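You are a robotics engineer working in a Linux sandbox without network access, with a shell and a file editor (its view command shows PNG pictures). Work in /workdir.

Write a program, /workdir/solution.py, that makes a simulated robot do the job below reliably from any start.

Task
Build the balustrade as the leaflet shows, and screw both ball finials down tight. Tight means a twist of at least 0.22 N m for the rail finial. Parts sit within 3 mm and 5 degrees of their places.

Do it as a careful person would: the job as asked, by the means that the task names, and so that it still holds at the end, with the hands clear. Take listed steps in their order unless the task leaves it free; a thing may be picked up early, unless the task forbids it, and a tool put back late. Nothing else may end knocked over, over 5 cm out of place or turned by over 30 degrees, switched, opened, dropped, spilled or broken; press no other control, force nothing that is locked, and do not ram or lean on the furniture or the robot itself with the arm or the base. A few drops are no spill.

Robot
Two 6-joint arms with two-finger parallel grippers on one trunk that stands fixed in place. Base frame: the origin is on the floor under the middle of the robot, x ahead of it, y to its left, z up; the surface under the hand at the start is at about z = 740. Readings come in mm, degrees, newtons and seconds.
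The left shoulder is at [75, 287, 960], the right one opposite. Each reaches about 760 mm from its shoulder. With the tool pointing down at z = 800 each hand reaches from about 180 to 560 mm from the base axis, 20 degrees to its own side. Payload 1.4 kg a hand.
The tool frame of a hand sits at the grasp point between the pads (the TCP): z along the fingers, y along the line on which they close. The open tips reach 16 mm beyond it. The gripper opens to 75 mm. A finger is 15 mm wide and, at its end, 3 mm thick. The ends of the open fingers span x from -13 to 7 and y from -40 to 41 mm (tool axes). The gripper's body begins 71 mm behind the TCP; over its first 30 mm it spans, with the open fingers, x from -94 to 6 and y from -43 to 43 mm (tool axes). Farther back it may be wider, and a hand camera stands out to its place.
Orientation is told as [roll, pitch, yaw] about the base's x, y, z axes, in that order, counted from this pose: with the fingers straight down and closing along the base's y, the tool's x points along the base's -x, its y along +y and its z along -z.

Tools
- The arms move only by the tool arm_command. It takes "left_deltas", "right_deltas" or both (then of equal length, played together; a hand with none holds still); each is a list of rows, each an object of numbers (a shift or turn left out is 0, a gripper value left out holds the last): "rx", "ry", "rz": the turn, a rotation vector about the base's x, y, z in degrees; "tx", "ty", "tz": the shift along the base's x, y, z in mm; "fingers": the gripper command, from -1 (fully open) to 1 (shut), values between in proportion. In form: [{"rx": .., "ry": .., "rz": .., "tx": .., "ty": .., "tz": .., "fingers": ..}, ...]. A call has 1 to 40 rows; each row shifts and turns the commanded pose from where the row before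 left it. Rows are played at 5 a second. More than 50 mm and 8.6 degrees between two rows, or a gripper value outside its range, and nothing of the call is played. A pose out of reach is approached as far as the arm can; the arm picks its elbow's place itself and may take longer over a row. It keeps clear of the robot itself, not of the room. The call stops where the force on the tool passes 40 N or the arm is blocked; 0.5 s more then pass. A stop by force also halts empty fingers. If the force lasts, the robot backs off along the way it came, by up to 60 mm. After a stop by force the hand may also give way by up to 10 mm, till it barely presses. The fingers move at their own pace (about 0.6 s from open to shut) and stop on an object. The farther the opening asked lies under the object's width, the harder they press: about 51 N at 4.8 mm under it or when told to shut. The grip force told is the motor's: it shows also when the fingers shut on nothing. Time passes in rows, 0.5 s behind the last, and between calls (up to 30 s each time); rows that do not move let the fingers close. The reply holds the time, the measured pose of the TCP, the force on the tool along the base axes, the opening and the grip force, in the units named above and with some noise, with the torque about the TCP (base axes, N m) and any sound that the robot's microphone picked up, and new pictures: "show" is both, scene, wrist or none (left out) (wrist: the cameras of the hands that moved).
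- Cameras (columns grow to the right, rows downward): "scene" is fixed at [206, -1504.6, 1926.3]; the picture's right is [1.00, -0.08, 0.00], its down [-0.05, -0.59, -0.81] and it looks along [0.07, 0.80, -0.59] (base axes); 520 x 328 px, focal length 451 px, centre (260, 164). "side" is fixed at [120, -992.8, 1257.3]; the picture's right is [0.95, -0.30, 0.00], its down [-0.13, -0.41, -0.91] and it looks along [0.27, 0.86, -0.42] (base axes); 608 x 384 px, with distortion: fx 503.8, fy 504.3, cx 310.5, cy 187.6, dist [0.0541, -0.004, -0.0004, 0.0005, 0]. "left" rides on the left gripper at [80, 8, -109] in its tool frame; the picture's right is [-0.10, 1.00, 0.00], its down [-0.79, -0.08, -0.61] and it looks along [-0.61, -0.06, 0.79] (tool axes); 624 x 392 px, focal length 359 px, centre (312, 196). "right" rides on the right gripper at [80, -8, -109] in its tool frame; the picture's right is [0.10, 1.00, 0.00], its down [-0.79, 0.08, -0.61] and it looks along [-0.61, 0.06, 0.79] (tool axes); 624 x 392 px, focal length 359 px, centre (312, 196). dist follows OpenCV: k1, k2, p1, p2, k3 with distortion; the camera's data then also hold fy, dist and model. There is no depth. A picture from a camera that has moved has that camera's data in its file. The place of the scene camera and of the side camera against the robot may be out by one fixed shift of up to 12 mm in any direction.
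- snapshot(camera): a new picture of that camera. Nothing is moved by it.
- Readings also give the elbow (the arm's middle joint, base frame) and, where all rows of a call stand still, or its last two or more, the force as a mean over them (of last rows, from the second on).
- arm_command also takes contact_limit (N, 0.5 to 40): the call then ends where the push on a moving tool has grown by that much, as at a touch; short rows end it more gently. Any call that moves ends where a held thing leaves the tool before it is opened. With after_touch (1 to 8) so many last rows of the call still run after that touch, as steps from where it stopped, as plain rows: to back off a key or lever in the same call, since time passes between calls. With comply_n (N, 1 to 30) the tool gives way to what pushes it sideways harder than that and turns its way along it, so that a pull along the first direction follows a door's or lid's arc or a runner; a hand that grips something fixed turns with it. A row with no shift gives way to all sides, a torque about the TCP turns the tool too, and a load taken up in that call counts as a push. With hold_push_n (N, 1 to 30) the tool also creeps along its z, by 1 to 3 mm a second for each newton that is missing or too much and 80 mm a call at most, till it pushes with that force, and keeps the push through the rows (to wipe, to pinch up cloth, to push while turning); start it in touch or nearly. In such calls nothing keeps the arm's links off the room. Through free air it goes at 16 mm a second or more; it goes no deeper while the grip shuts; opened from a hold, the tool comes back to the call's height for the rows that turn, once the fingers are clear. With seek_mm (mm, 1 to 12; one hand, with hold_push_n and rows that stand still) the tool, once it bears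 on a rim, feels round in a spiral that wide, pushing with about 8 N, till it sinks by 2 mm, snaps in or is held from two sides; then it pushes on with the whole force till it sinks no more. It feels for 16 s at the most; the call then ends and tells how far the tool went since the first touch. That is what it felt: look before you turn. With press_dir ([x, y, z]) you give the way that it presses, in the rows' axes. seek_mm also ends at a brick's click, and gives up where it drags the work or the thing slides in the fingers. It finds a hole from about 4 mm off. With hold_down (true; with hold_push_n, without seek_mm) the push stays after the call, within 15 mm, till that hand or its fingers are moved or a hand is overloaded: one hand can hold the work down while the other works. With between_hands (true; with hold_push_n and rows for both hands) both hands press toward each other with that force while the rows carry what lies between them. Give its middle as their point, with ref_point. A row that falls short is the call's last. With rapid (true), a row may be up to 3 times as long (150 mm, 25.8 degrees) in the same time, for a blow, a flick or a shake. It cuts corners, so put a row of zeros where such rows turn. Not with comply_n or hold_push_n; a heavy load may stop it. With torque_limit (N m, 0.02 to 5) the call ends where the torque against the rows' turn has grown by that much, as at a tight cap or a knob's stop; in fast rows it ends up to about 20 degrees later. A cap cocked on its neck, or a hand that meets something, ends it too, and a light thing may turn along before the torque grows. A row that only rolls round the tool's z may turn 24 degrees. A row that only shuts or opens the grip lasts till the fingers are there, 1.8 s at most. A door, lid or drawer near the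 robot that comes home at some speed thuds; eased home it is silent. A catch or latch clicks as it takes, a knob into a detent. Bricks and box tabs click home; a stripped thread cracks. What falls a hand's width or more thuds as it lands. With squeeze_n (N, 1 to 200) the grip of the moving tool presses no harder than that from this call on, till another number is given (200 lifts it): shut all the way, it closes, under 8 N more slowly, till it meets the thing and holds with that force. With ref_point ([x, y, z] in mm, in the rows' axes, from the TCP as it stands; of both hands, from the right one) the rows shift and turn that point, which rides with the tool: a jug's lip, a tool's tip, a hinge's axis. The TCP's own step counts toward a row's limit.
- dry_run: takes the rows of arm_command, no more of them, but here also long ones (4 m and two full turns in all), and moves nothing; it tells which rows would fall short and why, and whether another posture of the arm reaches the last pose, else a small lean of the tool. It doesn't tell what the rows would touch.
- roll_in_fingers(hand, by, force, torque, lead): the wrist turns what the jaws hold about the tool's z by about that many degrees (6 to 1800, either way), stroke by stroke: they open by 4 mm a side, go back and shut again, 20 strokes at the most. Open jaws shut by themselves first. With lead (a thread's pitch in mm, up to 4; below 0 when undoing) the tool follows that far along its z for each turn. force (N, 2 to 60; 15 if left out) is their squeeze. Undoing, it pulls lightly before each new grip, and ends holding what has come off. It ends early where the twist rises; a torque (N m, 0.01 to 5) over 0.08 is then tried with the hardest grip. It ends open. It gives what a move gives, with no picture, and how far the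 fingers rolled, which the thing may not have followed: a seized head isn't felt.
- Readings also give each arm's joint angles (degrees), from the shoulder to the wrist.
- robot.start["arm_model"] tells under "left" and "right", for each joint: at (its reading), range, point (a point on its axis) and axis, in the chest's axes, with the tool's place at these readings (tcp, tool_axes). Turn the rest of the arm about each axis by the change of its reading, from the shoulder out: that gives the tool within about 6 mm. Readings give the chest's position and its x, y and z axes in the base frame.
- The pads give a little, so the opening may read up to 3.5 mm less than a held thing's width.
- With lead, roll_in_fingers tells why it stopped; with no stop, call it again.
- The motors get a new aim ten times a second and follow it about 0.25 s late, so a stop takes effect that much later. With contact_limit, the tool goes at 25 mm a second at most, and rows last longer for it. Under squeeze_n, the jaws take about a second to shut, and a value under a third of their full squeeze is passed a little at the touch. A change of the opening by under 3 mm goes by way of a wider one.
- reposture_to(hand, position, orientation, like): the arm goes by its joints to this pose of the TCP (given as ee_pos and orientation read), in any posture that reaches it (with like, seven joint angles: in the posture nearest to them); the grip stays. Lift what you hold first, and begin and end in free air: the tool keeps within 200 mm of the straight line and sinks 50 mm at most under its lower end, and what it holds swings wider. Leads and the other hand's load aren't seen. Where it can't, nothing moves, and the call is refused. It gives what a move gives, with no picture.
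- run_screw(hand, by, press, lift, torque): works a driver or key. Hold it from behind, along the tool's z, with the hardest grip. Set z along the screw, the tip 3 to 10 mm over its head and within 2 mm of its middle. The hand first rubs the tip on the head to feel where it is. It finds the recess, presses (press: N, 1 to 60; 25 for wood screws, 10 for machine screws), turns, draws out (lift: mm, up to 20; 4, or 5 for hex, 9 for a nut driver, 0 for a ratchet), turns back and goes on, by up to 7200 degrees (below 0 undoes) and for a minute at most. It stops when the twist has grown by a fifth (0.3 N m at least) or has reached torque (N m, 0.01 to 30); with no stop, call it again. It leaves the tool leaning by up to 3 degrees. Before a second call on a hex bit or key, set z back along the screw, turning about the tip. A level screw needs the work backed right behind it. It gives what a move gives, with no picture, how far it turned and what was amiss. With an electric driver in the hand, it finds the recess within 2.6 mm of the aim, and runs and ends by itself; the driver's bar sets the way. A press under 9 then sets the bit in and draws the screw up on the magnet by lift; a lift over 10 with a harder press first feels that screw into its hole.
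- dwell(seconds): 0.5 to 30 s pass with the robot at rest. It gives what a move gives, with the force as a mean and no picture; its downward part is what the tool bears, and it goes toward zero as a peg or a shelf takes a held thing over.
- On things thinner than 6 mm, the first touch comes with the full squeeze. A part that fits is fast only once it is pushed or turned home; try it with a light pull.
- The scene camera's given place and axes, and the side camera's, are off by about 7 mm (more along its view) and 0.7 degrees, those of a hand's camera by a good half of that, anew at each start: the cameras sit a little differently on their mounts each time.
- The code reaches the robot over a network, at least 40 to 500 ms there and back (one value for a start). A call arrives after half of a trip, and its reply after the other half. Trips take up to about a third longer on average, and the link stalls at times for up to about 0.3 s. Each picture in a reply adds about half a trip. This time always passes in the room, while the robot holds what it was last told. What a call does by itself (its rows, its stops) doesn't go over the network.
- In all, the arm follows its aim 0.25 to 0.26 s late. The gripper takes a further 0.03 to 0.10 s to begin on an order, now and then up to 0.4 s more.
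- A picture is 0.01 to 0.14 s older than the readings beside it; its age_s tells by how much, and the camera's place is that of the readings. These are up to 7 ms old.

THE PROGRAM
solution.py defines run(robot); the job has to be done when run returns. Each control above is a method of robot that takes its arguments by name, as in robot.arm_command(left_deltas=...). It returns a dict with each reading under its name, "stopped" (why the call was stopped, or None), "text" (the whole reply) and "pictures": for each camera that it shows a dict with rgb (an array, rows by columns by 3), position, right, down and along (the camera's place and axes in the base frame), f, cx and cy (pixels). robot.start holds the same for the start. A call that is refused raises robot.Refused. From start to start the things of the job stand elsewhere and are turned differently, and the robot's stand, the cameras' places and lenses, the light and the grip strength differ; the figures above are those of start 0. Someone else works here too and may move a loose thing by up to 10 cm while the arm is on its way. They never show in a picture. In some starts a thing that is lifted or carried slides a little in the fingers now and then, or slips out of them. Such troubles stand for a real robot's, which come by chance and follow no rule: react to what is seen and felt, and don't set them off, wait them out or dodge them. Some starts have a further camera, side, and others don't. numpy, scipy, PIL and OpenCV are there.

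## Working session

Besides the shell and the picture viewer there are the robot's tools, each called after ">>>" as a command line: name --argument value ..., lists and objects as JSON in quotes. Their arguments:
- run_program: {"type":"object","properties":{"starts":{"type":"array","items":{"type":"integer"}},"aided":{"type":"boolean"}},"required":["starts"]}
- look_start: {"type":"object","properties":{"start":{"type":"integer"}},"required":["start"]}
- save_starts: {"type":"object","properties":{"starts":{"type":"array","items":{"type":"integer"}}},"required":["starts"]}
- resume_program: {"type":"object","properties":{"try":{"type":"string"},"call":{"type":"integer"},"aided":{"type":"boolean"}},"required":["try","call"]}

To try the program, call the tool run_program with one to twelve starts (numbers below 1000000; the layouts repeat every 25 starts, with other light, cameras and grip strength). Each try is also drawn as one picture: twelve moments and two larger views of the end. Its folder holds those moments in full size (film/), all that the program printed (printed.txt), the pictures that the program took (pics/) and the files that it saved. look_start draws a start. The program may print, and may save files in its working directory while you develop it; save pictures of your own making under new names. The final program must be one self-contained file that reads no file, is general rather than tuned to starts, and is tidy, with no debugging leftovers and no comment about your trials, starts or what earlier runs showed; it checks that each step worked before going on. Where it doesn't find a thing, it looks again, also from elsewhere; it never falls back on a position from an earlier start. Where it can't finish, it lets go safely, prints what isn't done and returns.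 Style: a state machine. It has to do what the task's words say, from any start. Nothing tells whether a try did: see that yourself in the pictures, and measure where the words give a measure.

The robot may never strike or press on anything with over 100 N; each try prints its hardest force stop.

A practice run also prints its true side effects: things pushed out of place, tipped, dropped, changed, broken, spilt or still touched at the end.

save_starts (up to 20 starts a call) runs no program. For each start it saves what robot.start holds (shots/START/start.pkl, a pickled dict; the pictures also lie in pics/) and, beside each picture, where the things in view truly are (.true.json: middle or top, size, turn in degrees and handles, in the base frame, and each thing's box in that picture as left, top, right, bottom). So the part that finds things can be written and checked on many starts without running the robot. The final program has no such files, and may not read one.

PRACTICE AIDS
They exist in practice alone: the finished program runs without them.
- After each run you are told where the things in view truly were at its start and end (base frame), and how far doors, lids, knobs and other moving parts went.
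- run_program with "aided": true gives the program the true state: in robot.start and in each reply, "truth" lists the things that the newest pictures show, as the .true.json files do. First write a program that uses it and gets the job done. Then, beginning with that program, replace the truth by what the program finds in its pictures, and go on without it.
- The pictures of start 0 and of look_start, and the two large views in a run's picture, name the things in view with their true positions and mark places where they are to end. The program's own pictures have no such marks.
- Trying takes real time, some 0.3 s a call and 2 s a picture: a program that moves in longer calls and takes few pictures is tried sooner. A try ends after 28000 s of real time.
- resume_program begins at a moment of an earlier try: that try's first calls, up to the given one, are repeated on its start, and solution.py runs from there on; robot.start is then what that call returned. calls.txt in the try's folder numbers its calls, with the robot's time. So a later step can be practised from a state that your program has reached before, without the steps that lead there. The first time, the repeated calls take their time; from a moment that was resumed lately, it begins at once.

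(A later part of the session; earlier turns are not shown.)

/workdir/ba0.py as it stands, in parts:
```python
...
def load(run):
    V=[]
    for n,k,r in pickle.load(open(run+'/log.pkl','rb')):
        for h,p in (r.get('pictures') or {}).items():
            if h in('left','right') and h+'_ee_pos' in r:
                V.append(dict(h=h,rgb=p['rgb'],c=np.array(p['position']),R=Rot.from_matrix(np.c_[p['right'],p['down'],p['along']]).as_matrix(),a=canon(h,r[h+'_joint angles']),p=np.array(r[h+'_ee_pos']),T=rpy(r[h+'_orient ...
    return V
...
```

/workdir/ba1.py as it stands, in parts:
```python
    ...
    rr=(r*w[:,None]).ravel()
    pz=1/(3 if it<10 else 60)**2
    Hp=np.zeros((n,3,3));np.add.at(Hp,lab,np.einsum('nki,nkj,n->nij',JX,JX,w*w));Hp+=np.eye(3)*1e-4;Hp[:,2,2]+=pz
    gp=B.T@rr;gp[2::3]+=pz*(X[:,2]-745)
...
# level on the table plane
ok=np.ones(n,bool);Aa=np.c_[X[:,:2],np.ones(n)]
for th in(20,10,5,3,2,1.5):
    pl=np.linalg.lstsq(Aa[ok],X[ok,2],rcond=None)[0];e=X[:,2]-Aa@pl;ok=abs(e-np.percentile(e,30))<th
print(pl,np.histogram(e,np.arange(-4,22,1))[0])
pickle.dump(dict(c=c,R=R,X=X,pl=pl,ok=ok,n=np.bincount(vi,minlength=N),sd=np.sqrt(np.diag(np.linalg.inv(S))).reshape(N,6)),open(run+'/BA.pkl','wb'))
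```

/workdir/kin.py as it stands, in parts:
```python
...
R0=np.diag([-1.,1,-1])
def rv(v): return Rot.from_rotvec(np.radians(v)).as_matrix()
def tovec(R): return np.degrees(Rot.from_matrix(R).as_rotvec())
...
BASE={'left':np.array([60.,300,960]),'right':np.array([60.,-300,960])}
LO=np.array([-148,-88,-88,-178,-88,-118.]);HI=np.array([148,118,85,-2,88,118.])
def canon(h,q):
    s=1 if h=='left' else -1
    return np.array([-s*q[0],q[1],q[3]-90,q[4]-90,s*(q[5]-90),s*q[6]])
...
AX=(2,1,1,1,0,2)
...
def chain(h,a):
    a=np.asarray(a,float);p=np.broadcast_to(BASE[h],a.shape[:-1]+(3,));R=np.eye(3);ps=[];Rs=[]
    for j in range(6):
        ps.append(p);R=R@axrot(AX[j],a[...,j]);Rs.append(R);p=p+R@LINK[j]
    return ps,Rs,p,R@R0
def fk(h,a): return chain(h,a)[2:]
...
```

```bash
cd /workdir; cat > ba2.py <<'E'
from ba0 import *
run=sys.argv[1];V=load(run);B=pickle.load(open(run+'/BA.pkl','rb'))
hs=np.array([v['h'] for v in V]);A=np.array([v['a'] for v in V])
D=np.array([np.clip((v['cmd']-v['a'])/0.5,-1,1) if v['cmd'] is not None else np.zeros(6) for v in V])
CAM={}
for h in('left','right'):
    S=[v for v in V if v['h']==h];CAM[h]=(np.mean([(v['c']-v['p'])@v['T'] for v in S],0),Rot.from_matrix([v['T'].T@v['R'] for v in S]).mean().as_matrix())
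    print(h,CAM[h][0],CAM[h][1].T.round(4).tolist())
def torque(h,a):
    ps,Rs,p,T=chain(h,a)
    pts=[(1,(ps[1]+ps[2])/2,1.47),(2,(ps[2]+ps[3])/2,0.98),(3,(ps[3]+ps[4])/2,.47),(4,ps[4]+Rs[4]@[0,0,-20],.4),(5,p+T@[-44,0,-100],.7)]
    tau=np.zeros(a.shape)
    for j in range(6):
        for k,x,m in pts:
            if k>=j: tau[:,j]+=(np.cross(x-ps[j],[0,0,-9.81e-3*m])*Rs[j][:,:,AX[j]]).sum(1)
    return tau
def model(x,h,a,d,use):
    t=torque(h,a)
    aa=a+x[:6]+use[0]*x[12:18]*t+use[1]*x[18:24]*d+use[2]*x[24:30]*np.tanh(t/0.1)+use[3]*x[30:36]*np.radians(a)
    p,T=fk(h,aa)
    if use[4]:
        Q=rv(x[36:39]);p=(p-BASE[h])@Q.T+BASE[h]+x[39:42];T=Q@T
    return p+T@(CAM[h][0]+x[6:9]),T@CAM[h][1]@rv(x[9:12])
good=B['n']>150
def res(x,use,full=False):
    Q=rv(x[:3]);s=1+x[6]/100;c=(B['c']-[400,0,740])@Q.T*s+[400,0,740]+x[3:6];R=Q@B['R'];out=[]
    for k,h in enumerate(('left','right')):
        m=(hs==h)&good;cc,RR=model(x[7+42*k:49+42*k],h,A[m],D[m],use)
        out.append(np.c_[c[m]-cc,tovec(R[m]@RR.transpose(0,2,1))*5])
    if full: return out,Q,s
    X=(B['X'][B['ok']]-[400,0,740])@Q.T*s+[400,0,740]+x[3:6]
    pl=np.linalg.lstsq(np.c_[X[:,:2]-[400,0],np.ones(len(X))],X[:,2],rcond=None)[0]
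    return np.r_[np.vstack(out).ravel(),x[7:]*0.05,(pl-[0,0,740])*[3000,3000,10]]
for use in([0,0,0,0,0],[1,0,0,0,0],[1,1,0,0,0],[1,0,1,0,0],[1,1,1,0,0],[1,1,1,1,0],[1,1,1,1,1]):
    x=least_squares(res,np.zeros(91),args=(use,),loss='soft_l1').x;o,Q,s=res(x,use,True)
    print(use,np.vstack(o).std(0)/[1,1,1,5,5,5],x[:7])
    if sum(use) in(3,5):
      for k in(0,1):
        y=x[7+42*k:49+42*k];print('  off',y[:6],'cam',y[6:12],'flex',y[12:18],'\n     dir',y[18:24],'lash',y[24:30],'gain',y[30:36],'base',y[36:])
print(torque('left',A[hs=='left']).min(0),torque('left',A[hs=='left']).max(0))
E
python3 ba2.py runs/004_start2;python3 ba2.py runs/004_start0 | tail -n +3
```

```text
left [  80.09    7.71 -109.96] [[-0.0968, 0.9953, -0.0003], [-0.7872, -0.0768, -0.6119], [-0.609, -0.059, 0.791]]
right [  79.91   -8.03 -109.79] [[0.098, 0.9952, 0.0001], [-0.7867, 0.0775, -0.6124], [-0.6095, 0.06, 0.7905]]
[0, 0, 0, 0, 0] [1.73 1.35 0.94 0.22 0.19 0.3 ] [-0.76 -6.19  0.85 47.08 -3.63  1.74  2.33]
[1, 0, 0, 0, 0] [1.54 1.24 0.72 0.17 0.15 0.29] [-0.76 -6.05  0.88 45.77 -3.31  1.62  2.33]
[1, 1, 0, 0, 0] [1.34 1.13 0.61 0.11 0.1  0.13] [-0.76 -5.91  0.92 44.61 -3.07  1.52  2.25]
[1, 0, 1, 0, 0] [1.52 1.23 0.7  0.17 0.14 0.29] [-0.76 -6.05  0.88 45.73 -3.35  1.62  2.33]
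[1, 1, 1, 0, 0] [1.32 1.13 0.6  0.11 0.1  0.13] [-0.76 -5.91  0.92 44.56 -3.12  1.52  2.25]
  off [-0.38 -0.26  2.41 -2.95  0.29  2.6 ] cam [ 5.94 -0.25 -2.78 -0.04  0.91 -0.9 ] flex [ 0.    0.06 -0.3   0.61  0.56 -0.  ] 
     dir [-0.15 -0.03 -0.01 -0.08 -0.16 -0.31] lash [ 0.   -0.26  2.41  0.16  0.07 -0.  ] gain [-0.  0. -0.  0.  0.  0.] base [-0.  0.  0. -0.  0. -0.]
  off [-0.27 -0.45  1.64 -2.12 -0.47 -0.54] cam [-1.62  1.06  8.78  0.2   0.69 -1.34] flex [-0.    0.05 -0.    0.55  0.06  0.  ] 
     dir [-0.19 -0.06 -0.04 -0.03 -0.18 -0.26] lash [0.   0.17 1.63 0.21 0.13 0.  ] gain [0. 0. 0. 0. 0. 0.] base [0. 0. 0. 0. 0. 0.]
[1, 1, 1, 1, 0] [1.29 1.08 0.58 0.1  0.11 0.12] [-0.76 -5.93  0.88 44.72 -3.54  1.53  2.21]
[1, 1, 1, 1, 1] [0.4  0.48 0.37 0.07 0.08 0.12] [-0.77 -6.49  0.83 46.68 -3.8   1.89  2.51]
  off [-0.3   0.24  0.07 -0.13  0.37  2.78] cam [ 6.45 -0.34 -3.6  -0.05  0.86 -0.83] flex [ 0.   -0.03 -0.02  0.35  5.44  0.  ] 
     dir [-0.15 -0.03 -0.02 -0.09 -0.17 -0.26] lash [-0.    0.24  0.07  0.1   0.    0.  ] gain [-0.03  0.66  0.1   0.01  2.28 -0.05] base [ -0.08  -0.59  -0.3   -0.12   1.19 -15.29]
  off [-0.11  0.13 -0.11  0.93 -0.44 -0.47] cam [-1.17  0.88  8.21  0.22  0.62 -1.12] flex [-0.    0.08  0.04  0.28  1.69  0.  ] 
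     dir [-0.2  -0.05 -0.02 -0.05 -0.19 -0.23] lash [-0.    0.01 -0.11  0.17  0.18  0.  ] gain [ 0.02 -0.31  0.07 -0.15  0.64 -0.04] base [  0.06  -0.93  -0.11   0.12  -1.19 -16.41]
[ 0.    0.65  5.05 -0.04 -0.28 -0.  ] [ 0.   10.88  5.92  0.83  0.27  0.  ]
[0, 0, 0, 0, 0] [1.23 1.   0.58 0.22 0.18 0.2 ] [-1.92 -3.02  1.83 24.57  4.81  9.18  2.04]
[1, 0, 0, 0, 0] [1.   0.9  0.53 0.15 0.12 0.19] [-1.93 -2.88  1.83 23.58  4.94  9.15  2.08]
[1, 1, 0, 0, 0] [0.94 0.69 0.49 0.12 0.11 0.09] [-1.93 -2.82  1.81 23.11  4.7   9.14  1.97]
[1, 0, 1, 0, 0] [0.99 0.88 0.55 0.14 0.11 0.19] [-1.92 -2.9   1.85 23.66  5.    9.16  2.08]
[1, 1, 1, 0, 0] [0.92 0.69 0.51 0.12 0.09 0.09] [-1.93 -2.84  1.82 23.13  4.79  9.15  1.97]
  off [ 2.52 -0.04  0.83  4.49  0.6   0.12] cam [-5.29 -0.32 10.08 -0.25 -0.   -0.15] flex [-0.    0.06  0.13  0.23  0.67  0.  ] 
     dir [-0.15 -0.04 -0.01 -0.04 -0.14 -0.14] lash [ 0.   -0.04  0.83  0.37  0.07 -0.  ] gain [-0. -0. -0. -0. -0. -0.] base [-0.  0.  0.  0. -0. -0.]
  off [ 2.3  -0.15  0.69 -1.08  0.87  2.  ] cam [-0.54 -0.31  2.82  0.18  0.99 -0.8 ] flex [ 0.    0.04 -0.01  0.48  0.67 -0.  ] 
     dir [-0.18 -0.05  0.01 -0.02 -0.07 -0.15] lash [0.   0.48 0.69 0.13 0.01 0.  ] gain [0. 0. 0. 0. 0. 0.] base [0. 0. 0. 0. 0. 0.]
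[1, 1, 1, 1, 0] [0.82 0.63 0.52 0.13 0.09 0.09] [-1.93 -2.88  1.82 23.65  4.9   9.16  2.16]
[1, 1, 1, 1, 1] [0.44 0.45 0.43 0.07 0.07 0.08] [-1.96 -5.39  1.68 29.42  4.05 10.09  1.55]
  off [ 1.29  0.13 -0.17  6.72  0.54  0.07] cam [-5.41 -0.32  8.08 -0.26 -0.01 -0.12] flex [-0.   -0.02  0.1   0.18 -1.66 -0.  ] 
     dir [-0.21 -0.06 -0.05 -0.04 -0.14 -0.15] lash [ 0.    0.13 -0.17  0.26  0.13 -0.  ] gain [ 0.13  0.51 -0.02 -0.22 -0.92 -0.02] base [  0.04  -2.52   1.29   0.33  -1.8  -28.32]
  off [ 1.13  0.54 -0.38  0.33  0.85  2.04] cam [-0.71 -0.36  1.66  0.19  0.96 -0.72] flex [-0.   -0.04  0.17  0.27  1.28 -0.  ] 
     dir [-0.18 -0.06 -0.03 -0.05 -0.09 -0.16] lash [-0.    0.36 -0.38  0.14  0.11  0.  ] gain [-0.04  0.7   0.05 -0.15  0.22  0.  ] base [  0.23  -2.93   1.13  -0.33   1.8  -24.27]
[ 0.    0.65  5.05 -0.03 -0.28 -0.  ] [ 0.   10.91  5.93  0.84  0.27  0.  ]
```

```bash
cd /workdir; python3 - <<'E'
s=open('ba1.py').read()
s=s.replace("(3 if it<10 else 60)","(3 if it<10 else 3000)").replace("np.eye(3)*1e-4","np.eye(3)*1e-6")
i=s.index("ok=np.ones(n,bool)");j=s.index("print(pl,")
s=s[:i]+'''Aa=np.c_[X[:,:2],np.ones(n)];best=0;rng=np.random.default_rng(0)
for t in range(20000):
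    k=rng.integers(n,size=3);pl_=np.linalg.lstsq(Aa[k],X[k,2],rcond=None)[0]
    if abs(pl_[:2]).max()>0.15: continue
    e=X[:,2]-Aa@pl_;sc=(abs(e)<0.7).sum()+(abs(e-15)<0.7).sum()
    if sc>best and (abs(e)<0.7).sum()>0.15*sc: best=sc;pl=pl_
for t in range(5):
    e=X[:,2]-Aa@pl;ok=abs(e)<1;o2=abs(e-15)<1;pl=np.linalg.lstsq(Aa[ok|o2],(X[:,2]-15*o2)[ok|o2],rcond=None)[0]
X=X-np.outer(o2,[0,0,15]);ok=ok|o2
'''+s[j:]
open('ba1.py','w').write(s)
E
for r in 2 0; do python3 ba1.py runs/004_start$r | tail -1;python3 ba2.py runs/004_start$r | tail -n +3; done
```

```text
[ -0.    -0.01 758.49] [ 56  50 132 740 781 105  63  37  33  41  30  26  27  28  24  25  22  27  21  22  12  18  19  12  20]
[0, 0, 0, 0, 0] [1.71 1.34 0.94 0.22 0.19 0.3 ] [  0.66   0.42   0.66  -4.52   4.7  -18.25   0.07]
[1, 0, 0, 0, 0] [1.53 1.23 0.7  0.17 0.14 0.29] [  0.66   0.55   0.68  -5.86   4.94 -18.24   0.07]
[1, 1, 0, 0, 0] [1.34 1.12 0.58 0.1  0.09 0.13] [  0.66   0.7    0.72  -7.06   5.14 -18.19  -0.02]
[1, 0, 1, 0, 0] [1.51 1.22 0.68 0.17 0.14 0.29] [  0.66   0.55   0.68  -5.92   4.89 -18.24   0.07]
[1, 1, 1, 0, 0] [1.31 1.12 0.57 0.1  0.09 0.13] [  0.66   0.7    0.72  -7.12   5.08 -18.19  -0.02]
  off [-0.41 -0.25  2.27 -2.93  0.3   2.63] cam [ 5.93 -0.26 -2.82 -0.04  0.91 -0.89] flex [ 0.    0.06 -0.25  0.53  0.64  0.  ] 
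     dir [-0.15 -0.03 -0.01 -0.08 -0.16 -0.31] lash [ 0.   -0.25  2.26  0.16  0.06 -0.  ] gain [ 0. -0.  0. -0.  0. -0.] base [ 0.  0. -0. -0.  0. -0.]
  off [-0.3  -0.48  1.69 -2.17 -0.46 -0.51] cam [-1.55  1.02  8.73  0.2   0.69 -1.34] flex [ 0.    0.05 -0.02  0.57  0.07 -0.  ] 
     dir [-0.19 -0.07 -0.04 -0.02 -0.18 -0.26] lash [-0.    0.18  1.69  0.23  0.13  0.  ] gain [0. 0. 0. 0. 0. 0.] base [0. 0. 0. 0. 0. 0.]
[1, 1, 1, 1, 0] [1.27 1.07 0.55 0.1  0.11 0.12] [  0.66   0.68   0.68  -6.92   4.69 -18.19  -0.05]
[1, 1, 1, 1, 1] [0.38 0.48 0.33 0.07 0.07 0.12] [  0.65  -0.01   0.65  -4.26   4.56 -18.42   0.29]
  off [-0.3   0.27 -0.1  -0.08  0.38  2.81] cam [ 6.5  -0.36 -3.63 -0.04  0.86 -0.83] flex [-0.   -0.03  0.03  0.3   5.01  0.  ] 
     dir [-0.15 -0.03 -0.02 -0.09 -0.17 -0.26] lash [-0.    0.27 -0.1   0.1  -0.01 -0.  ] gain [-0.02  0.7   0.14  0.06  2.04 -0.05] base [ -0.07  -0.73  -0.31  -0.12   1.36 -15.98]
  off [-0.12  0.01  0.04  0.79 -0.44 -0.44] cam [-1.07  0.86  8.24  0.22  0.62 -1.12] flex [-0.    0.11  0.    0.38  1.44  0.  ] 
     dir [-0.2  -0.06 -0.03 -0.05 -0.19 -0.24] lash [-0.   -0.01  0.04  0.19  0.18  0.  ] gain [ 0.03 -0.45  0.14 -0.04  0.52 -0.04] base [  0.06  -1.04  -0.12   0.12  -1.36 -16.4 ]
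[ 0.    0.65  5.05 -0.04 -0.28 -0.  ] [ 0.   10.88  5.92  0.83  0.27  0.  ]
[  0.02   0.01 753.43] [ 22  60 136 846 936 121  44  29  22  16   7  10  14   9  12  12   5   7  16   7   6  12   9   9  13]
[0, 0, 0, 0, 0] [1.51 1.13 0.7  0.21 0.2  0.2 ] [ -0.48   1.66   1.68 -12.36  10.91 -21.86   0.29]
[1, 0, 0, 0, 0] [1.23 0.98 0.6  0.14 0.12 0.19] [ -0.49   1.87   1.66 -14.02  10.95 -21.81   0.3 ]
[1, 1, 0, 0, 0] [1.17 0.82 0.56 0.1  0.1  0.08] [ -0.49   1.93   1.63 -14.54  10.73 -21.77   0.21]
[1, 0, 1, 0, 0] [1.19 0.97 0.62 0.13 0.11 0.19] [ -0.49   1.85   1.67 -13.97  10.98 -21.82   0.31]
[1, 1, 1, 0, 0] [1.13 0.82 0.58 0.1  0.08 0.09] [ -0.49   1.92   1.66 -14.54  10.8  -21.78   0.21]
  off [ 2.54 -0.06  1.42  3.7   0.46  0.12] cam [-5.21 -0.3  10.56 -0.23  0.   -0.19] flex [0.   0.06 0.05 0.28 0.97 0.  ] 
     dir [-0.14 -0.04  0.01 -0.04 -0.15 -0.14] lash [ 0.   -0.05  1.42  0.36  0.02 -0.  ] gain [-0.  0. -0. -0.  0.  0.] base [-0.  0. -0.  0.  0.  0.]
  off [ 2.24 -0.15  0.63 -1.59  0.73  2.04] cam [-0.22 -0.33  2.62  0.21  1.02 -0.85] flex [ 0.    0.05  0.11  0.37  0.66 -0.  ] 
     dir [-0.18 -0.05 -0.01 -0.02 -0.08 -0.15] lash [-0.    0.41  0.63  0.23  0.09  0.  ] gain [0. 0. 0. 0. 0. 0.] base [0. 0. 0. 0. 0. 0.]
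[1, 1, 1, 1, 0] [0.95 0.76 0.58 0.1  0.09 0.09] [ -0.49   1.87   1.64 -13.86  10.91 -21.85   0.44]
[1, 1, 1, 1, 1] [0.42 0.45 0.43 0.08 0.07 0.08] [ -0.51   1.22   1.54 -14.01  10.62 -21.89  -0.3 ]
  off [ 1.29  0.15 -0.2   6.8   0.55  0.06] cam [-5.39 -0.31  8.26 -0.24 -0.01 -0.12] flex [ 0.   -0.02  0.08  0.26 -2.07  0.  ] 
     dir [-0.2  -0.06 -0.05 -0.04 -0.14 -0.15] lash [-0.    0.15 -0.2   0.23  0.13  0.  ] gain [ 0.14  0.56  0.09 -0.16 -1.16 -0.02] base [ -0.12  -0.63   1.3    0.29  -1.94 -21.7 ]
  off [ 1.08  0.28 -0.2   0.21  0.88  2.09] cam [-0.42 -0.39  0.91  0.18  0.96 -0.73] flex [-0.    0.    0.13  0.3   0.43  0.  ] 
     dir [-0.18 -0.06 -0.03 -0.05 -0.1  -0.17] lash [-0.    0.27 -0.2   0.17  0.11 -0.  ] gain [-0.02  0.42  0.1  -0.03 -0.11 -0.  ] base [ -0.08  -0.95   1.08  -0.29   1.94 -15.32]
[ 0.    0.65  5.05 -0.03 -0.28 -0.  ] [ 0.   10.91  5.93  0.84  0.27  0.  ]
```

```bash
cd /workdir; sed -i 's/np.arange(-4,22,1)/np.arange(-22,8,1)/; s/^X=X-np.outer.*/X=X-[0,0,15]/' ba1.py; sed -i 's/\[1,1,1,1,0\],//; s/\[1,0,1,0,0\],//' ba2.py; for r in 2 0; do python3 ba1.py runs/004_start$r | tail -1;python3 ba2.py runs/004_start$r | tail -n +3; done
```

```text
[ -0.    -0.01 758.49] [  2   1   2   4   7   8  23  29  14  18  22   9  12  11  14  35  35  42  56  50 132 740 781 105  63  37  33  41  30]
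[0, 0, 0, 0, 0] [0.64 0.8  0.75 0.23 0.19 0.3 ] [ 0.66  0.34  0.68 -4.95  4.72 -3.32 -0.02]
[1, 0, 0, 0, 0] [0.63 0.76 0.6  0.18 0.14 0.29] [ 0.66  0.42  0.69 -5.67  4.83 -3.32 -0.01]
[1, 1, 0, 0, 0] [0.41 0.51 0.5  0.11 0.08 0.13] [ 0.66  0.59  0.73 -7.05  4.99 -3.29 -0.11]
[1, 1, 1, 0, 0] [0.41 0.51 0.49 0.11 0.08 0.13] [ 0.66  0.59  0.73 -7.02  4.96 -3.29 -0.11]
  off [-0.47 -0.06  0.29  0.02  0.35  2.77] cam [ 6.   -0.37 -4.27 -0.06  0.85 -0.82] flex [-0.    0.04 -0.1   0.36  0.29 -0.  ] 
     dir [-0.15 -0.05 -0.05 -0.1  -0.16 -0.3 ] lash [ 0.   -0.06  0.29  0.07  0.07 -0.  ] gain [ 0. -0.  0.  0. -0.  0.] base [ 0.  0. -0. -0.  0. -0.]
  off [-0.23  0.02 -0.36  0.82 -0.52 -0.37] cam [-1.62  0.88  7.55  0.19  0.61 -1.19] flex [ 0.    0.04  0.15  0.38  0.35 -0.  ] 
     dir [-0.17 -0.07 -0.05 -0.03 -0.18 -0.25] lash [ 0.   -0.01 -0.36  0.2   0.02  0.  ] gain [0. 0. 0. 0. 0. 0.] base [0. 0. 0. 0. 0. 0.]
[1, 1, 1, 1, 1] [0.38 0.48 0.33 0.07 0.07 0.12] [ 0.65 -0.02  0.65 -4.32  4.56 -3.38  0.27]
  off [-0.3   0.27 -0.12 -0.06  0.38  2.81] cam [ 6.47 -0.36 -3.66 -0.04  0.86 -0.83] flex [-0.   -0.04  0.04  0.28  5.03  0.  ] 
     dir [-0.15 -0.03 -0.03 -0.09 -0.17 -0.26] lash [-0.    0.27 -0.12  0.1  -0.01  0.  ] gain [-0.03  0.72  0.12  0.03  2.05 -0.05] base [-0.07 -0.73 -0.3  -0.12  1.29 -1.18]
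  off [-0.12  0.02  0.02  0.81 -0.44 -0.44] cam [-1.09  0.86  8.21  0.22  0.62 -1.12] flex [ 0.    0.11  0.    0.36  1.45 -0.  ] 
     dir [-0.2  -0.06 -0.03 -0.05 -0.19 -0.24] lash [-0.   -0.02  0.02  0.19  0.17  0.  ] gain [ 0.03 -0.44  0.12 -0.06  0.53 -0.04] base [ 0.06 -1.04 -0.12  0.12 -1.29 -1.58]
[ 0.    0.65  5.05 -0.04 -0.28 -0.  ] [ 0.   10.88  5.92  0.83  0.27  0.  ]
[  0.02   0.01 753.43] [  1   3   7   9  20  57 173 144  72  28  21  20  16  17  22  36  31  29  22  60 136 846 936 121  44  29  22  16   7]
[0, 0, 0, 0, 0] [0.69 0.91 0.77 0.24 0.2  0.2 ] [ -0.48   1.54   1.67 -12.57  10.56  -6.91   0.18]
[1, 0, 0, 0, 0] [0.65 0.86 0.7  0.17 0.13 0.19] [ -0.49   1.7    1.64 -13.83  10.42  -6.88   0.18]
[1, 1, 0, 0, 0] [0.61 0.67 0.7  0.14 0.11 0.09] [ -0.49   1.76   1.64 -14.17  10.28  -6.86   0.09]
[1, 1, 1, 0, 0] [0.6  0.66 0.72 0.14 0.08 0.09] [ -0.49   1.74   1.65 -14.11  10.31  -6.87   0.09]
  off [ 2.4   0.11 -0.49  6.44  0.53  0.34] cam [-5.06 -0.45  8.65 -0.25 -0.07 -0.11] flex [ 0.    0.04  0.21  0.06  0.5  -0.  ] 
     dir [-0.15 -0.04 -0.02 -0.06 -0.16 -0.14] lash [-0.    0.11 -0.49  0.29  0.04 -0.  ] gain [ 0. -0.  0. -0.  0. -0.] base [ 0.  0. -0.  0. -0.  0.]
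  off [ 2.3   0.37 -1.38  1.13  0.64  2.21] cam [ 0.   -0.52  0.66  0.22  0.92 -0.67] flex [ 0.    0.05  0.31  0.16  0.97 -0.  ] 
     dir [-0.16 -0.05 -0.01 -0.03 -0.08 -0.14] lash [-0.    0.14 -1.38  0.18 -0.03  0.  ] gain [0. 0. 0. 0. 0. 0.] base [0. 0. 0. 0. 0. 0.]
[1, 1, 1, 1, 1] [0.42 0.45 0.43 0.08 0.07 0.08] [ -0.51   1.22   1.54 -14.1   10.62  -6.95  -0.32]
  off [ 1.3   0.16 -0.21  6.82  0.55  0.06] cam [-5.41 -0.31  8.24 -0.24 -0.01 -0.12] flex [ 0.   -0.02  0.08  0.24 -2.06 -0.  ] 
     dir [-0.2  -0.06 -0.05 -0.04 -0.14 -0.15] lash [ 0.    0.16 -0.21  0.23  0.13 -0.  ] gain [ 0.14  0.58  0.07 -0.18 -1.15 -0.02] base [-0.12 -0.62  1.29  0.29 -2.   -6.94]
  off [ 1.08  0.3  -0.22  0.23  0.88  2.09] cam [-0.44 -0.39  0.88  0.18  0.96 -0.73] flex [-0.   -0.    0.13  0.28  0.45 -0.  ] 
     dir [-0.18 -0.06 -0.03 -0.05 -0.1  -0.17] lash [ 0.    0.27 -0.22  0.17  0.11 -0.  ] gain [-0.02  0.44  0.09 -0.04 -0.1  -0.  ] base [-0.08 -0.95  1.09 -0.29  2.   -0.55]
[ 0.    0.65  5.05 -0.03 -0.28 -0.  ] [ 0.   10.91  5.93  0.84  0.27  0.  ]
```

```bash
cd /workdir; cat > t5.py <<'E'
from ba0 import *
for run in('runs/004_start0','runs/004_start2'):
  L=pickle.load(open(run+'/log.pkl','rb'))
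  for h in('left','right'):
    S=[(k['cmd'],canon(h,r[h+'_joint angles']),np.r_[r[h+'_ft_force'],r[h+'_moment']]) for n,k,r in L if k.get('h')==h]
    c=np.array([s[0] for s in S])[:39];m=np.array([s[1] for s in S])[:39];W=np.array([s[2] for s in S])[:39]
    d=np.diff(c,axis=0);e=(m-c)[1:]
    ps,Rs,p,T=chain(h,m);tau=np.stack([((np.cross((p-ps[j])/1000,W[:,:3])+W[:,3:])*Rs[j][:,:,AX[j]]).sum(1) for j in range(6)],1)[1:]
    o=[]
    for j in range(6):
        a=e[d[:,j]>4,j];b=e[d[:,j]<-4,j];k=np.polyfit(np.radians(e[:,j]),tau[:,j],1)
        o.append('f %.2f b %.2f sd %.2f kp %.0f'%((b.mean()-a.mean())/2,(a.mean()+b.mean())/2,np.r_[a-a.mean(),b-b.mean()].std(),k[0]))
    print(h,' | '.join(o))
E
python3 t5.py
```

```text
left f 0.38 b -0.04 sd 0.18 kp 23 | f 0.80 b -0.09 sd 0.27 kp -19 | f 0.97 b 0.08 sd 0.37 kp 56 | f 0.71 b 0.12 sd 0.35 kp -18 | f 1.04 b 0.03 sd 0.19 kp 1 | f 1.02 b 0.13 sd 0.22 kp 3
right f 0.41 b 0.01 sd 0.27 kp 25 | f 0.84 b 0.09 sd 0.33 kp -17 | f 0.87 b -0.18 sd 0.45 kp 57 | f 0.98 b 0.34 sd 0.31 kp 4 | f 0.96 b 0.14 sd 0.21 kp 0 | f 1.16 b -0.05 sd 0.23 kp 5
left f 0.32 b -0.06 sd 0.30 kp 16 | f 0.73 b -0.08 sd 0.28 kp -17 | f 0.99 b -0.02 sd 0.34 kp 54 | f 0.90 b 0.23 sd 0.23 kp 2 | f 0.96 b -0.01 sd 0.24 kp 1 | f 1.02 b 0.08 sd 0.28 kp 1
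right f 0.27 b -0.02 sd 0.22 kp 23 | f 0.83 b -0.03 sd 0.32 kp -17 | f 0.95 b -0.14 sd 0.34 kp 57 | f 0.94 b 0.32 sd 0.29 kp 0 | f 1.20 b 0.15 sd 0.21 kp 1 | f 0.94 b -0.04 sd 0.25 kp 4
```

```bash
cd /workdir; cat >> ba2.py <<'E'
use=[1,1,0,0,0];x=least_squares(res,np.zeros(91),args=(use,),loss='soft_l1').x
cal={h:x[7+42*k:49+42*k] for k,h in enumerate(('left','right'))}
pickle.dump((cal,CAM),open(run+'/cal0.pkl','wb'))
for h in cal: print(h,cal[h][:24].round(3).tolist())
E
python3 ba2.py runs/004_start2 | tail -2; python3 ba2.py runs/004_start0 | tail -2
cat > t6.py <<'E'
from ba0 import *
V=load('runs/004_start2')
ims=[]
for op in(1,0):
    S=[v for v in V if v['h']=='left' and (v['gap']>30)==op];print([v['gap'] for v in S])
    g=np.mean([v['rgb'].astype('f') for v in S],0)
    g=np.clip(g*2.0,0,255).astype('B')[110:,:,::-1]
    g=cv2.resize(g,None,fx=3,fy=3,interpolation=cv2.INTER_CUBIC)
    for x in range(0,624,20): cv2.line(g,(x*3+1,0),(x*3+1,8),(0,0,0));cv2.putText(g,str(x),(x*3-10,20),0,0.35,(0,0,0))
    for y in range(120,392,20): cv2.line(g,(0,(y-110)*3+1),(8,(y-110)*3+1),(0,0,0));cv2.putText(g,str(y),(10,(y-110)*3+4),0,0.35,(0,0,0))
    for x in range(0,624,20):
        for y in range(120,392,20): g[(y-110)*3:(y-110)*3+2,x*3:x*3+2]=(0,0,255)
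    ims.append(g)
cv2.imwrite('v/a.png',np.vstack(ims))
E
python3 t6.py
```

```text
left [-0.464, -0.121, 0.66, 0.037, 0.347, 2.764, 6.004, -0.367, -4.281, -0.061, 0.856, -0.822, 0.0, 0.037, -0.119, 0.467, 0.642, 0.0, -0.154, -0.049, -0.046, -0.099, -0.164, -0.298]
right [-0.22, 0.023, -0.677, 0.902, -0.51, -0.372, -1.6, 0.876, 7.581, 0.211, 0.592, -1.19, 0.0, 0.036, 0.137, 0.637, 0.512, -0.0, -0.173, -0.062, -0.044, -0.027, -0.184, -0.243]
left [2.404, 0.263, -0.762, 6.536, 0.523, 0.329, -5.051, -0.438, 8.682, -0.239, -0.065, -0.103, -0.0, 0.032, 0.163, 0.505, 0.729, -0.0, -0.155, -0.042, -0.015, -0.025, -0.169, -0.144]
right [2.297, 0.514, -2.711, 1.241, 0.65, 2.208, -0.013, -0.52, 0.706, 0.223, 0.916, -0.665, -0.0, 0.045, 0.294, 0.34, 0.849, -0.0, -0.159, -0.043, -0.007, -0.028, -0.081, -0.134]
[75.0, 75.0, 75.0, 75.0, 75.0, 75.0, 75.0, 74.4, 74.4, 74.4, 74.8, 74.8, 74.8, 75.0, 75.0, 75.0, 75.0, 75.0, 75.0, 75.0, 75.0, 75.0, 75.0, 75.0, 75.0, 75.0, 75.0, 75.0]
[0.0, 0.0, 0.0, 0.0, 0.0, 0.0, 0.0, 0.0, 0.0]
```

View /workdir/v/a.png

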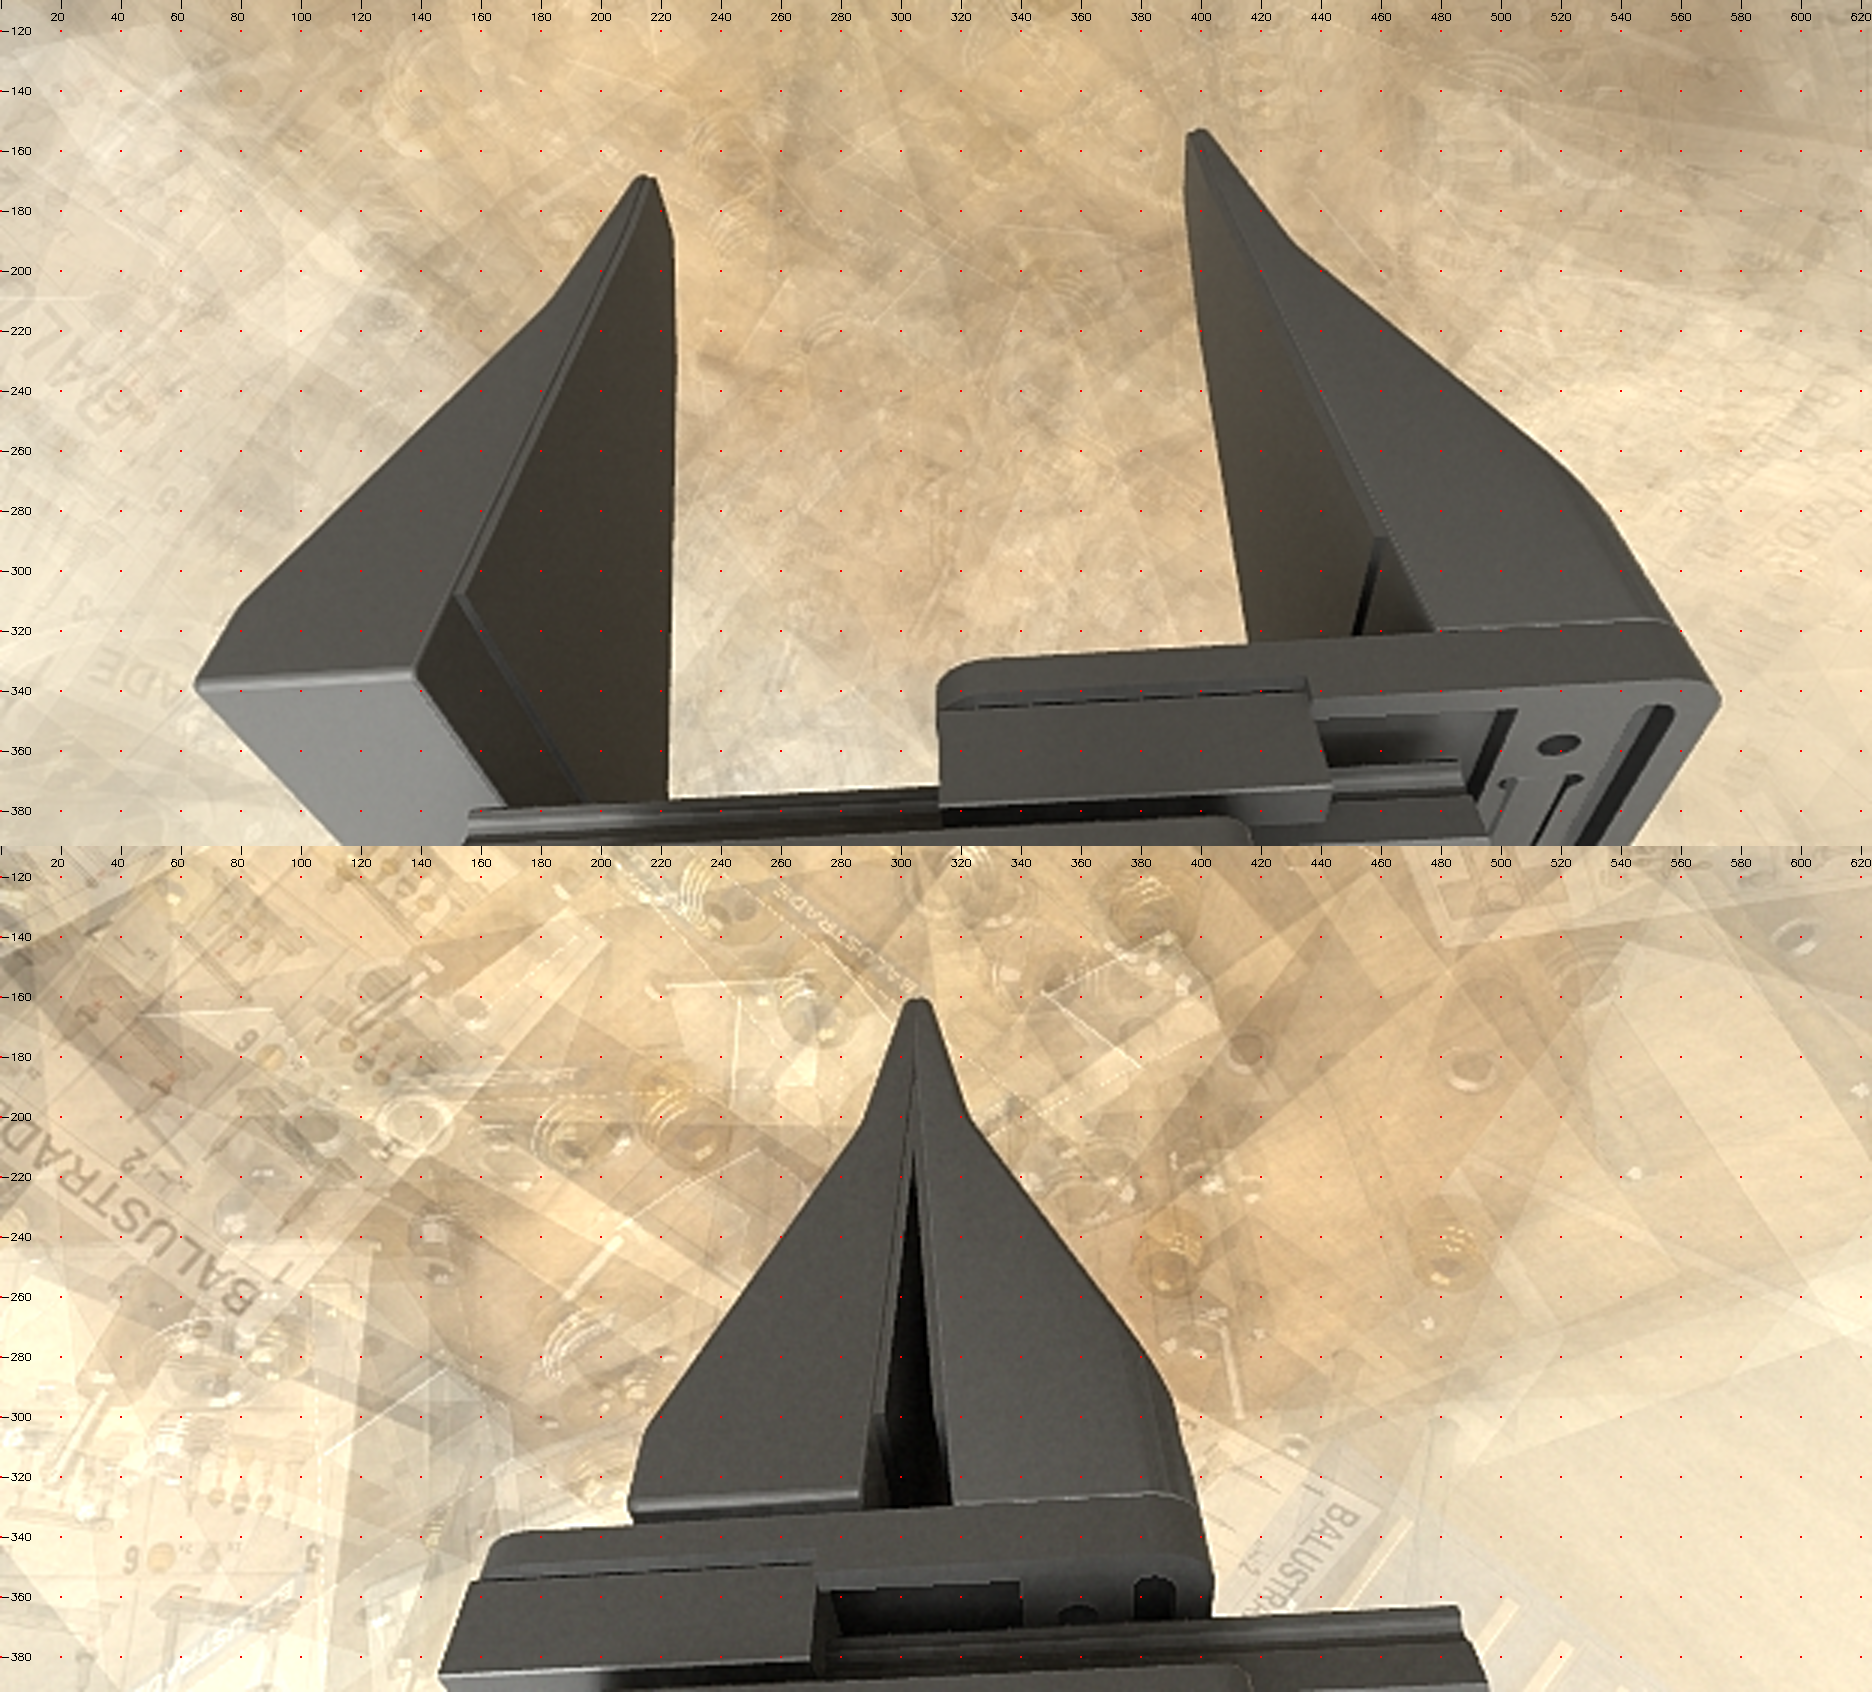

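```bash
cd /workdir; cat > dev_common.py <<'E'
import pickle,os
np.set_printoptions(precision=2,suppress=True,linewidth=150)
class Rec:
    def __init__(s,robot): s.r=robot;s.start=robot.start;s.Refused=robot.Refused;s.log=[('start',{},robot.start)];s.last=robot.start
    def __getattr__(s,n):
        def f(**k):
            r=getattr(s.r,n)(**k);s.log.append((n,k,r))
            if 'clock' in r: s.last=r
            return r
        return f
    def save(s): pickle.dump(s.log,open('log.pkl','wb'))
FR=np.array([.35,.8,.95,.9,1.05,1.03]);BI=np.array([0,0,-.05,.25,.08,0])
def torque(h,a):
    ps,Rs,p,T=chain(h,a)
    pts=[(1,(ps[1]+ps[2])/2,1.47),(2,(ps[2]+ps[3])/2,0.98),(3,(ps[3]+ps[4])/2,.47),(4,ps[4]+Rs[4]@[0,0,-20],.4),(5,p+T@[-44,0,-100],.7)]
    tau=np.zeros(a.shape)
    for j in range(6):
        for k,x,m in pts:
            if k>=j: tau[...,j]+=(np.cross(x-ps[j],[0,0,-9.81e-3*m])*Rs[j][...,:,AX[j]]).sum(-1)
    return tau
def toolR(az,tilt): return rv([0,0,az])@rv([0,-tilt,0])@R0
class Arm:
    def __init__(s,robot,h,cal):
        s.r=robot;s.h=h;s.x=cal[0][h];s.cam=cal[1][h];s.cmd=s.meas();s.want=s.cmd.copy();s.dir=np.zeros(6)
    def meas(s): return canon(s.h,s.r.last[s.h+'_joint angles'])
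    def err(s,a,d): return s.x[:6]+s.x[12:18]*torque(s.h,a)+s.x[18:24]*d
    def pose(s): a=s.meas();return fk(s.h,a+s.err(a,np.clip((s.cmd-a)/.5,-1,1)))
    def ik(s,p,R):
        a=ik(s.h,p,R);m=a-s.err(a,0);assert ((m>LO)&(m<HI)).all(),m
        return m
    def send(s,C,g=None,show='none',rest=0,**k):
        P,R=fk(s.h,np.vstack([s.cmd,C]));d=np.diff(P,axis=0);w=tovec(R[1:]@R[:-1].transpose(0,2,1))
        rows=[dict(zip(('tx','ty','tz','rx','ry','rz'),map(float,np.r_[x,y]))) for x,y in zip(d,w)]+[{}]*rest
        if g is not None: rows[0]=dict(rows[0],fingers=g)
        while rows:
            r=s.r.arm_command(**{s.h+'_deltas':rows[:40]},show=show if len(rows)<=40 else 'none',**k);rows=rows[40:]
        s.cmd=C[-1].copy();s.r.log[-1][1]['cmd']=s.cmd.copy();s.r.log[-1][1]['h']=s.h
        if r['stopped'] or 'reach' in r['text']: print('!!',s.h,s.cmd.round(),r['stopped'],[l for l in r['text'].split('\n') if 'reach' in l])
        return r
    def follow(s,W,**k):
        C=[];prev=s.want
        for w in W:
            v=w-prev;s.dir=np.where(abs(v)>.03,np.sign(v),s.dir);C.append(w+FR*s.dir-BI);prev=w
        s.want=W[-1].copy()
        return s.send(np.array(C),**k)
    def goj(s,a,speed=1,**k):
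        a=np.array(a,float);n=1
        while True:
            t=np.linspace(0,1,n+1)[:,None];t=t*t*(3-2*t)*.5+t*.5;W=s.want+(a-s.want)*t;P,R=fk(s.h,W)
            if np.linalg.norm(np.diff(P,axis=0),axis=1).max()<33*speed and np.linalg.norm(tovec(R[1:]@R[:-1].transpose(0,2,1)),axis=1).max()<5*speed: break
            n+=1
        return s.follow(W[1:],**k)
    def go(s,p,R,**k): return s.goj(s.ik(np.array(p,float),R),**k)
    def line(s,p,R=None,step=12,**k):
        p0,Ra=fk(s.h,s.want+s.err(s.want,0));R=Ra if R is None else R;p=np.array(p,float);w=tovec(R@Ra.T)
        n=int(max(np.linalg.norm(p-p0)/step,np.linalg.norm(w)/4))+1
        return s.follow(np.array([s.ik(p0+(p-p0)*t,rv(w*t)@Ra) for t in np.linspace(0,1,n+1)[1:]]),**k)
    def off(s):
        p,R=s.pose();p1,R1=fk(s.h,s.want+s.err(s.want,0));return np.r_[p-p1,tovec(R@R1.T)]
    def grip(s,g,**k): return s.send(s.cmd[None],g=g,**k)
    def snap(s,cam=None): return s.r.snapshot(camera=cam or s.h)
E
cat > e1.py <<'E'
def run(robot):
    robot=Rec(robot)
    try: main(robot)
    finally: robot.save()
def main(robot):
    cal=pickle.load(open('/workdir/runs/004_start2/cal0.pkl','rb'))
    L,R=[Arm(robot,h,cal) for h in('left','right')]
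    park=lambda A:[60 if A.h=='left' else -60,-5,-10,-10,0,0]
    def lookat(A,target,dist,az,down,pix=(0,-.25),**k):
        ray=np.array([-.61,0,.79])+np.array([-.79,0,-.61])*pix[1];ray/=np.linalg.norm(ray)
        T=toolR(az,90-down-np.degrees(np.arctan2(-ray[0],ray[2])))
        A.go(np.array(target)-T@ray*dist-T@[80,0,-109],T,show='wrist',**k)
    for A in(L,R):
        a=A.want.copy();a[1:]=park(A)[1:];A.goj(a)
    # gripper seen from the other hand
    for az,g in((0,-1),(0,1),(-50,-1),(-100,-1),(80,-1),(40,1)):
        R.go([300,-60,990],toolR(az+45,0),g=g)
        lookat(L,[300,-60,1060],300,-70,5)
    L.goj(park(L));R.goj(park(R))
    # parts
    for A,p,az,hz in((L,(315,194,755),-20,23),(L,(410,273,755),0,15),(L,(386,70,740),-60,9),(R,(301,-364,755),-15,28),(R,(371,-274,755),-20,33),(R,(378,-191,740),-10,16),(R,(369,-50,740),0,6)):
        p=np.array(p,float)
        A.go(p*[1,1,0]+[0,0,960],toolR(az,0),g=-1)
        A.line(p+[0,0,75],show='wrist');print('off',A.off())
        if p[2]>750:
            T=toolR(az,35);A.line(p+[0,0,hz+12]-T[:,2]*30,T,show='wrist');print('off',A.off());A.line(p+[0,0,75],toolR(az,0))
        A.line(p+[0,0,max(hz+8,19)],show='wrist');print('off',A.off())
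        r=A.grip(1,show='wrist',rest=0);print('gap',r[A.h+'_finger_gap'],r[A.h+'_finger_force'],A.off())
        A.line(p*[1,1,0]+[0,0,960],show='wrist');print('lifted',A.off(),robot.last[A.h+'_ft_force'])
        B=R if A is L else L;sg=1 if A is L else -1
        back=A.want.copy()
        A.go([330,sg*40,1010],toolR(-sg*45,0))
        lookat(B,[330,sg*40,1005],135,sg*60,0,pix=(0,-.33));
        A.go([330,sg*40,1010],toolR(-sg*90,50));B.snap()
        B.goj(park(B));A.goj(back)
        A.line(p+[0,0,max(hz+8,19)]);print('down',A.off());A.grip(-1,show='wrist');A.line(p*[1,1,0]+[0,0,960])
        print([(t['name'],t['centre'],t['tilt']) for t in robot.last['truth'] if np.linalg.norm(t['centre'][:2]-p[:2])<30])
        A.goj(park(A))
    # base, rods, leaflet
    lookat(L,[515,20,790],260,-40,35);lookat(L,[515,83,920],170,-30,20);lookat(L,[500,295,850],240,0,25);lookat(L,[500,295,915],140,0,30);L.goj(park(L))
    lookat(R,[515,-100,790],260,30,45);lookat(R,[303,-130,780],250,40,60)
    for y in(-330,-400,-470): lookat(R,[740,y,915],190,-10,15,pix=(0,-.3))
E
cat kin.py dev_common.py e1.py > solution.py
cat > fake.py <<'E'
import pickle,sys,numpy as np,importlib.util
from kin import *
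class Fake:
    class Refused(Exception): pass
    def __init__(s,n):
        s.start=pickle.load(open(f'/workdir/shots/{n}/start.pkl','rb'));s.start['truth']=[];s.st=dict(s.start);s.t=0
        s.pose={h:fk(h,canon(h,s.start[h+'_joint angles'])) for h in('left','right')}
    def arm_command(s,show='none',**k):
        for h in s.pose:
            for r in k.get(h+'_deltas',[]):
                d=np.array([r.get(x,0) for x in('tx','ty','tz')]);w=[r.get(x,0) for x in('rx','ry','rz')]
                assert np.linalg.norm(d)<=50 and np.linalg.norm(w)<=8.6,(d,w)
                p,R=s.pose[h];s.pose[h]=p+d,rv(w)@R;s.t+=.2
            a=ik(h,*s.pose[h]);g=1 if h=='left' else -1
            s.st[h+'_joint angles']=[-g*a[0],a[1],0,a[2]+90,a[3]+90,g*a[4]+90,g*a[5]]
        s.t+=.8;s.st['clock']=s.t
        return dict(s.st)
    def __getattr__(s,n): return lambda **k:dict(s.st)
sp=importlib.util.spec_from_file_location('sol','/workdir/solution.py');m=importlib.util.module_from_spec(sp);sp.loader.exec_module(m)
import os;os.chdir('/tmp');f=Fake(int(sys.argv[1]));m.run(f);print('time',f.t)
E
python3 fake.py 2 2>&1 | tail -4
```

```text
  File "/workdir/solution.py", line 65, in ik
    a=ik(s.h,p,R);m=a-s.err(a,0);assert ((m>LO)&(m<HI)).all(),m
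                                        ~~~~~~~~~~~~~~~~~~~^^
AssertionError: [-43.57  36.95 -42.02   4.7   -0.35  -3.73]
```

```bash
cd /workdir; sed -i 's/A.go(p\*\[1,1,0\]+\[0,0,960\],toolR(az,0),g=-1)/A.go(p*[1,1,0]+[0,0,960],toolR(az,12),g=-1)/; s/A.line(p+\[0,0,75\],show/A.line(p+[0,0,75],toolR(az,0),show/; s/A.line(p\*\[1,1,0\]+\[0,0,960\],show=.wrist.)/A.line(p+[0,0,80]);A.line(p*[1,1,0]+[0,0,960],toolR(az,12),show="wrist")/; s/A.line(p+\[0,0,max(hz+8,19)\]);print(.down/A.line(p+[0,0,80],toolR(az,0));A.line(p+[0,0,max(hz+8,19)]);print('"'"'down/; s/A.line(p\*\[1,1,0\]+\[0,0,960\])$/A.line(p+[0,0,80]);A.line(p*[1,1,0]+[0,0,960],toolR(az,12))/' e1.py; sed -i 's/assert ((m>LO)&(m<HI)).all(),m/assert ((m>LO)\&(m<HI)).all(),(m,p,s.h)/' dev_common.py; cat kin.py dev_common.py e1.py > solution.py; python3 fake.py 2 2>&1 | tail -12 | cut -c1-200
```

```text
    try: main(robot)
         ~~~~^^^^^^^
  File "/workdir/solution.py", line 129, in main
    A.go([330,sg*40,1010],toolR(-sg*45,0))
    ~~~~^^^^^^^^^^^^^^^^^^^^^^^^^^^^^^^^^^
  File "/workdir/solution.py", line 89, in go
    def go(s,p,R,**k): return s.goj(s.ik(np.array(p,float),R),**k)
                                    ~~~~^^^^^^^^^^^^^^^^^^^^^
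  File "/workdir/solution.py", line 65, in ik
    a=ik(s.h,p,R);m=a-s.err(a,0);assert ((m>LO)&(m<HI)).all(),(m,p,s.h)
                                        ~~~~~~~~~~~~~~~~~~~^^
AssertionError: (array([-43.57,  36.95, -42.02,   4.7 ,  -0.35,  -3.73]), array([ 330.,   40., 1010.]), 'left')
```

```bash
cd /workdir; sed -i 's/A.go(\[330,sg\*40,1010\],toolR(-sg\*45,0))/A.go([330,sg*40,1010],toolR(-sg*45,10))/; s/R.go(\[300,-60,990\],toolR(az+45,0),g=g)/R.go([300,-60,990],toolR(az+45,0),g=g)/' e1.py;  cat kin.py dev_common.py e1.py > solution.py; python3 fake.py 2 2>&1 | grep -vE "^(off|gap|lifted|down|\[\])" | tail -12 | cut -c1-200
```

```text
time 518.5999999999863
```

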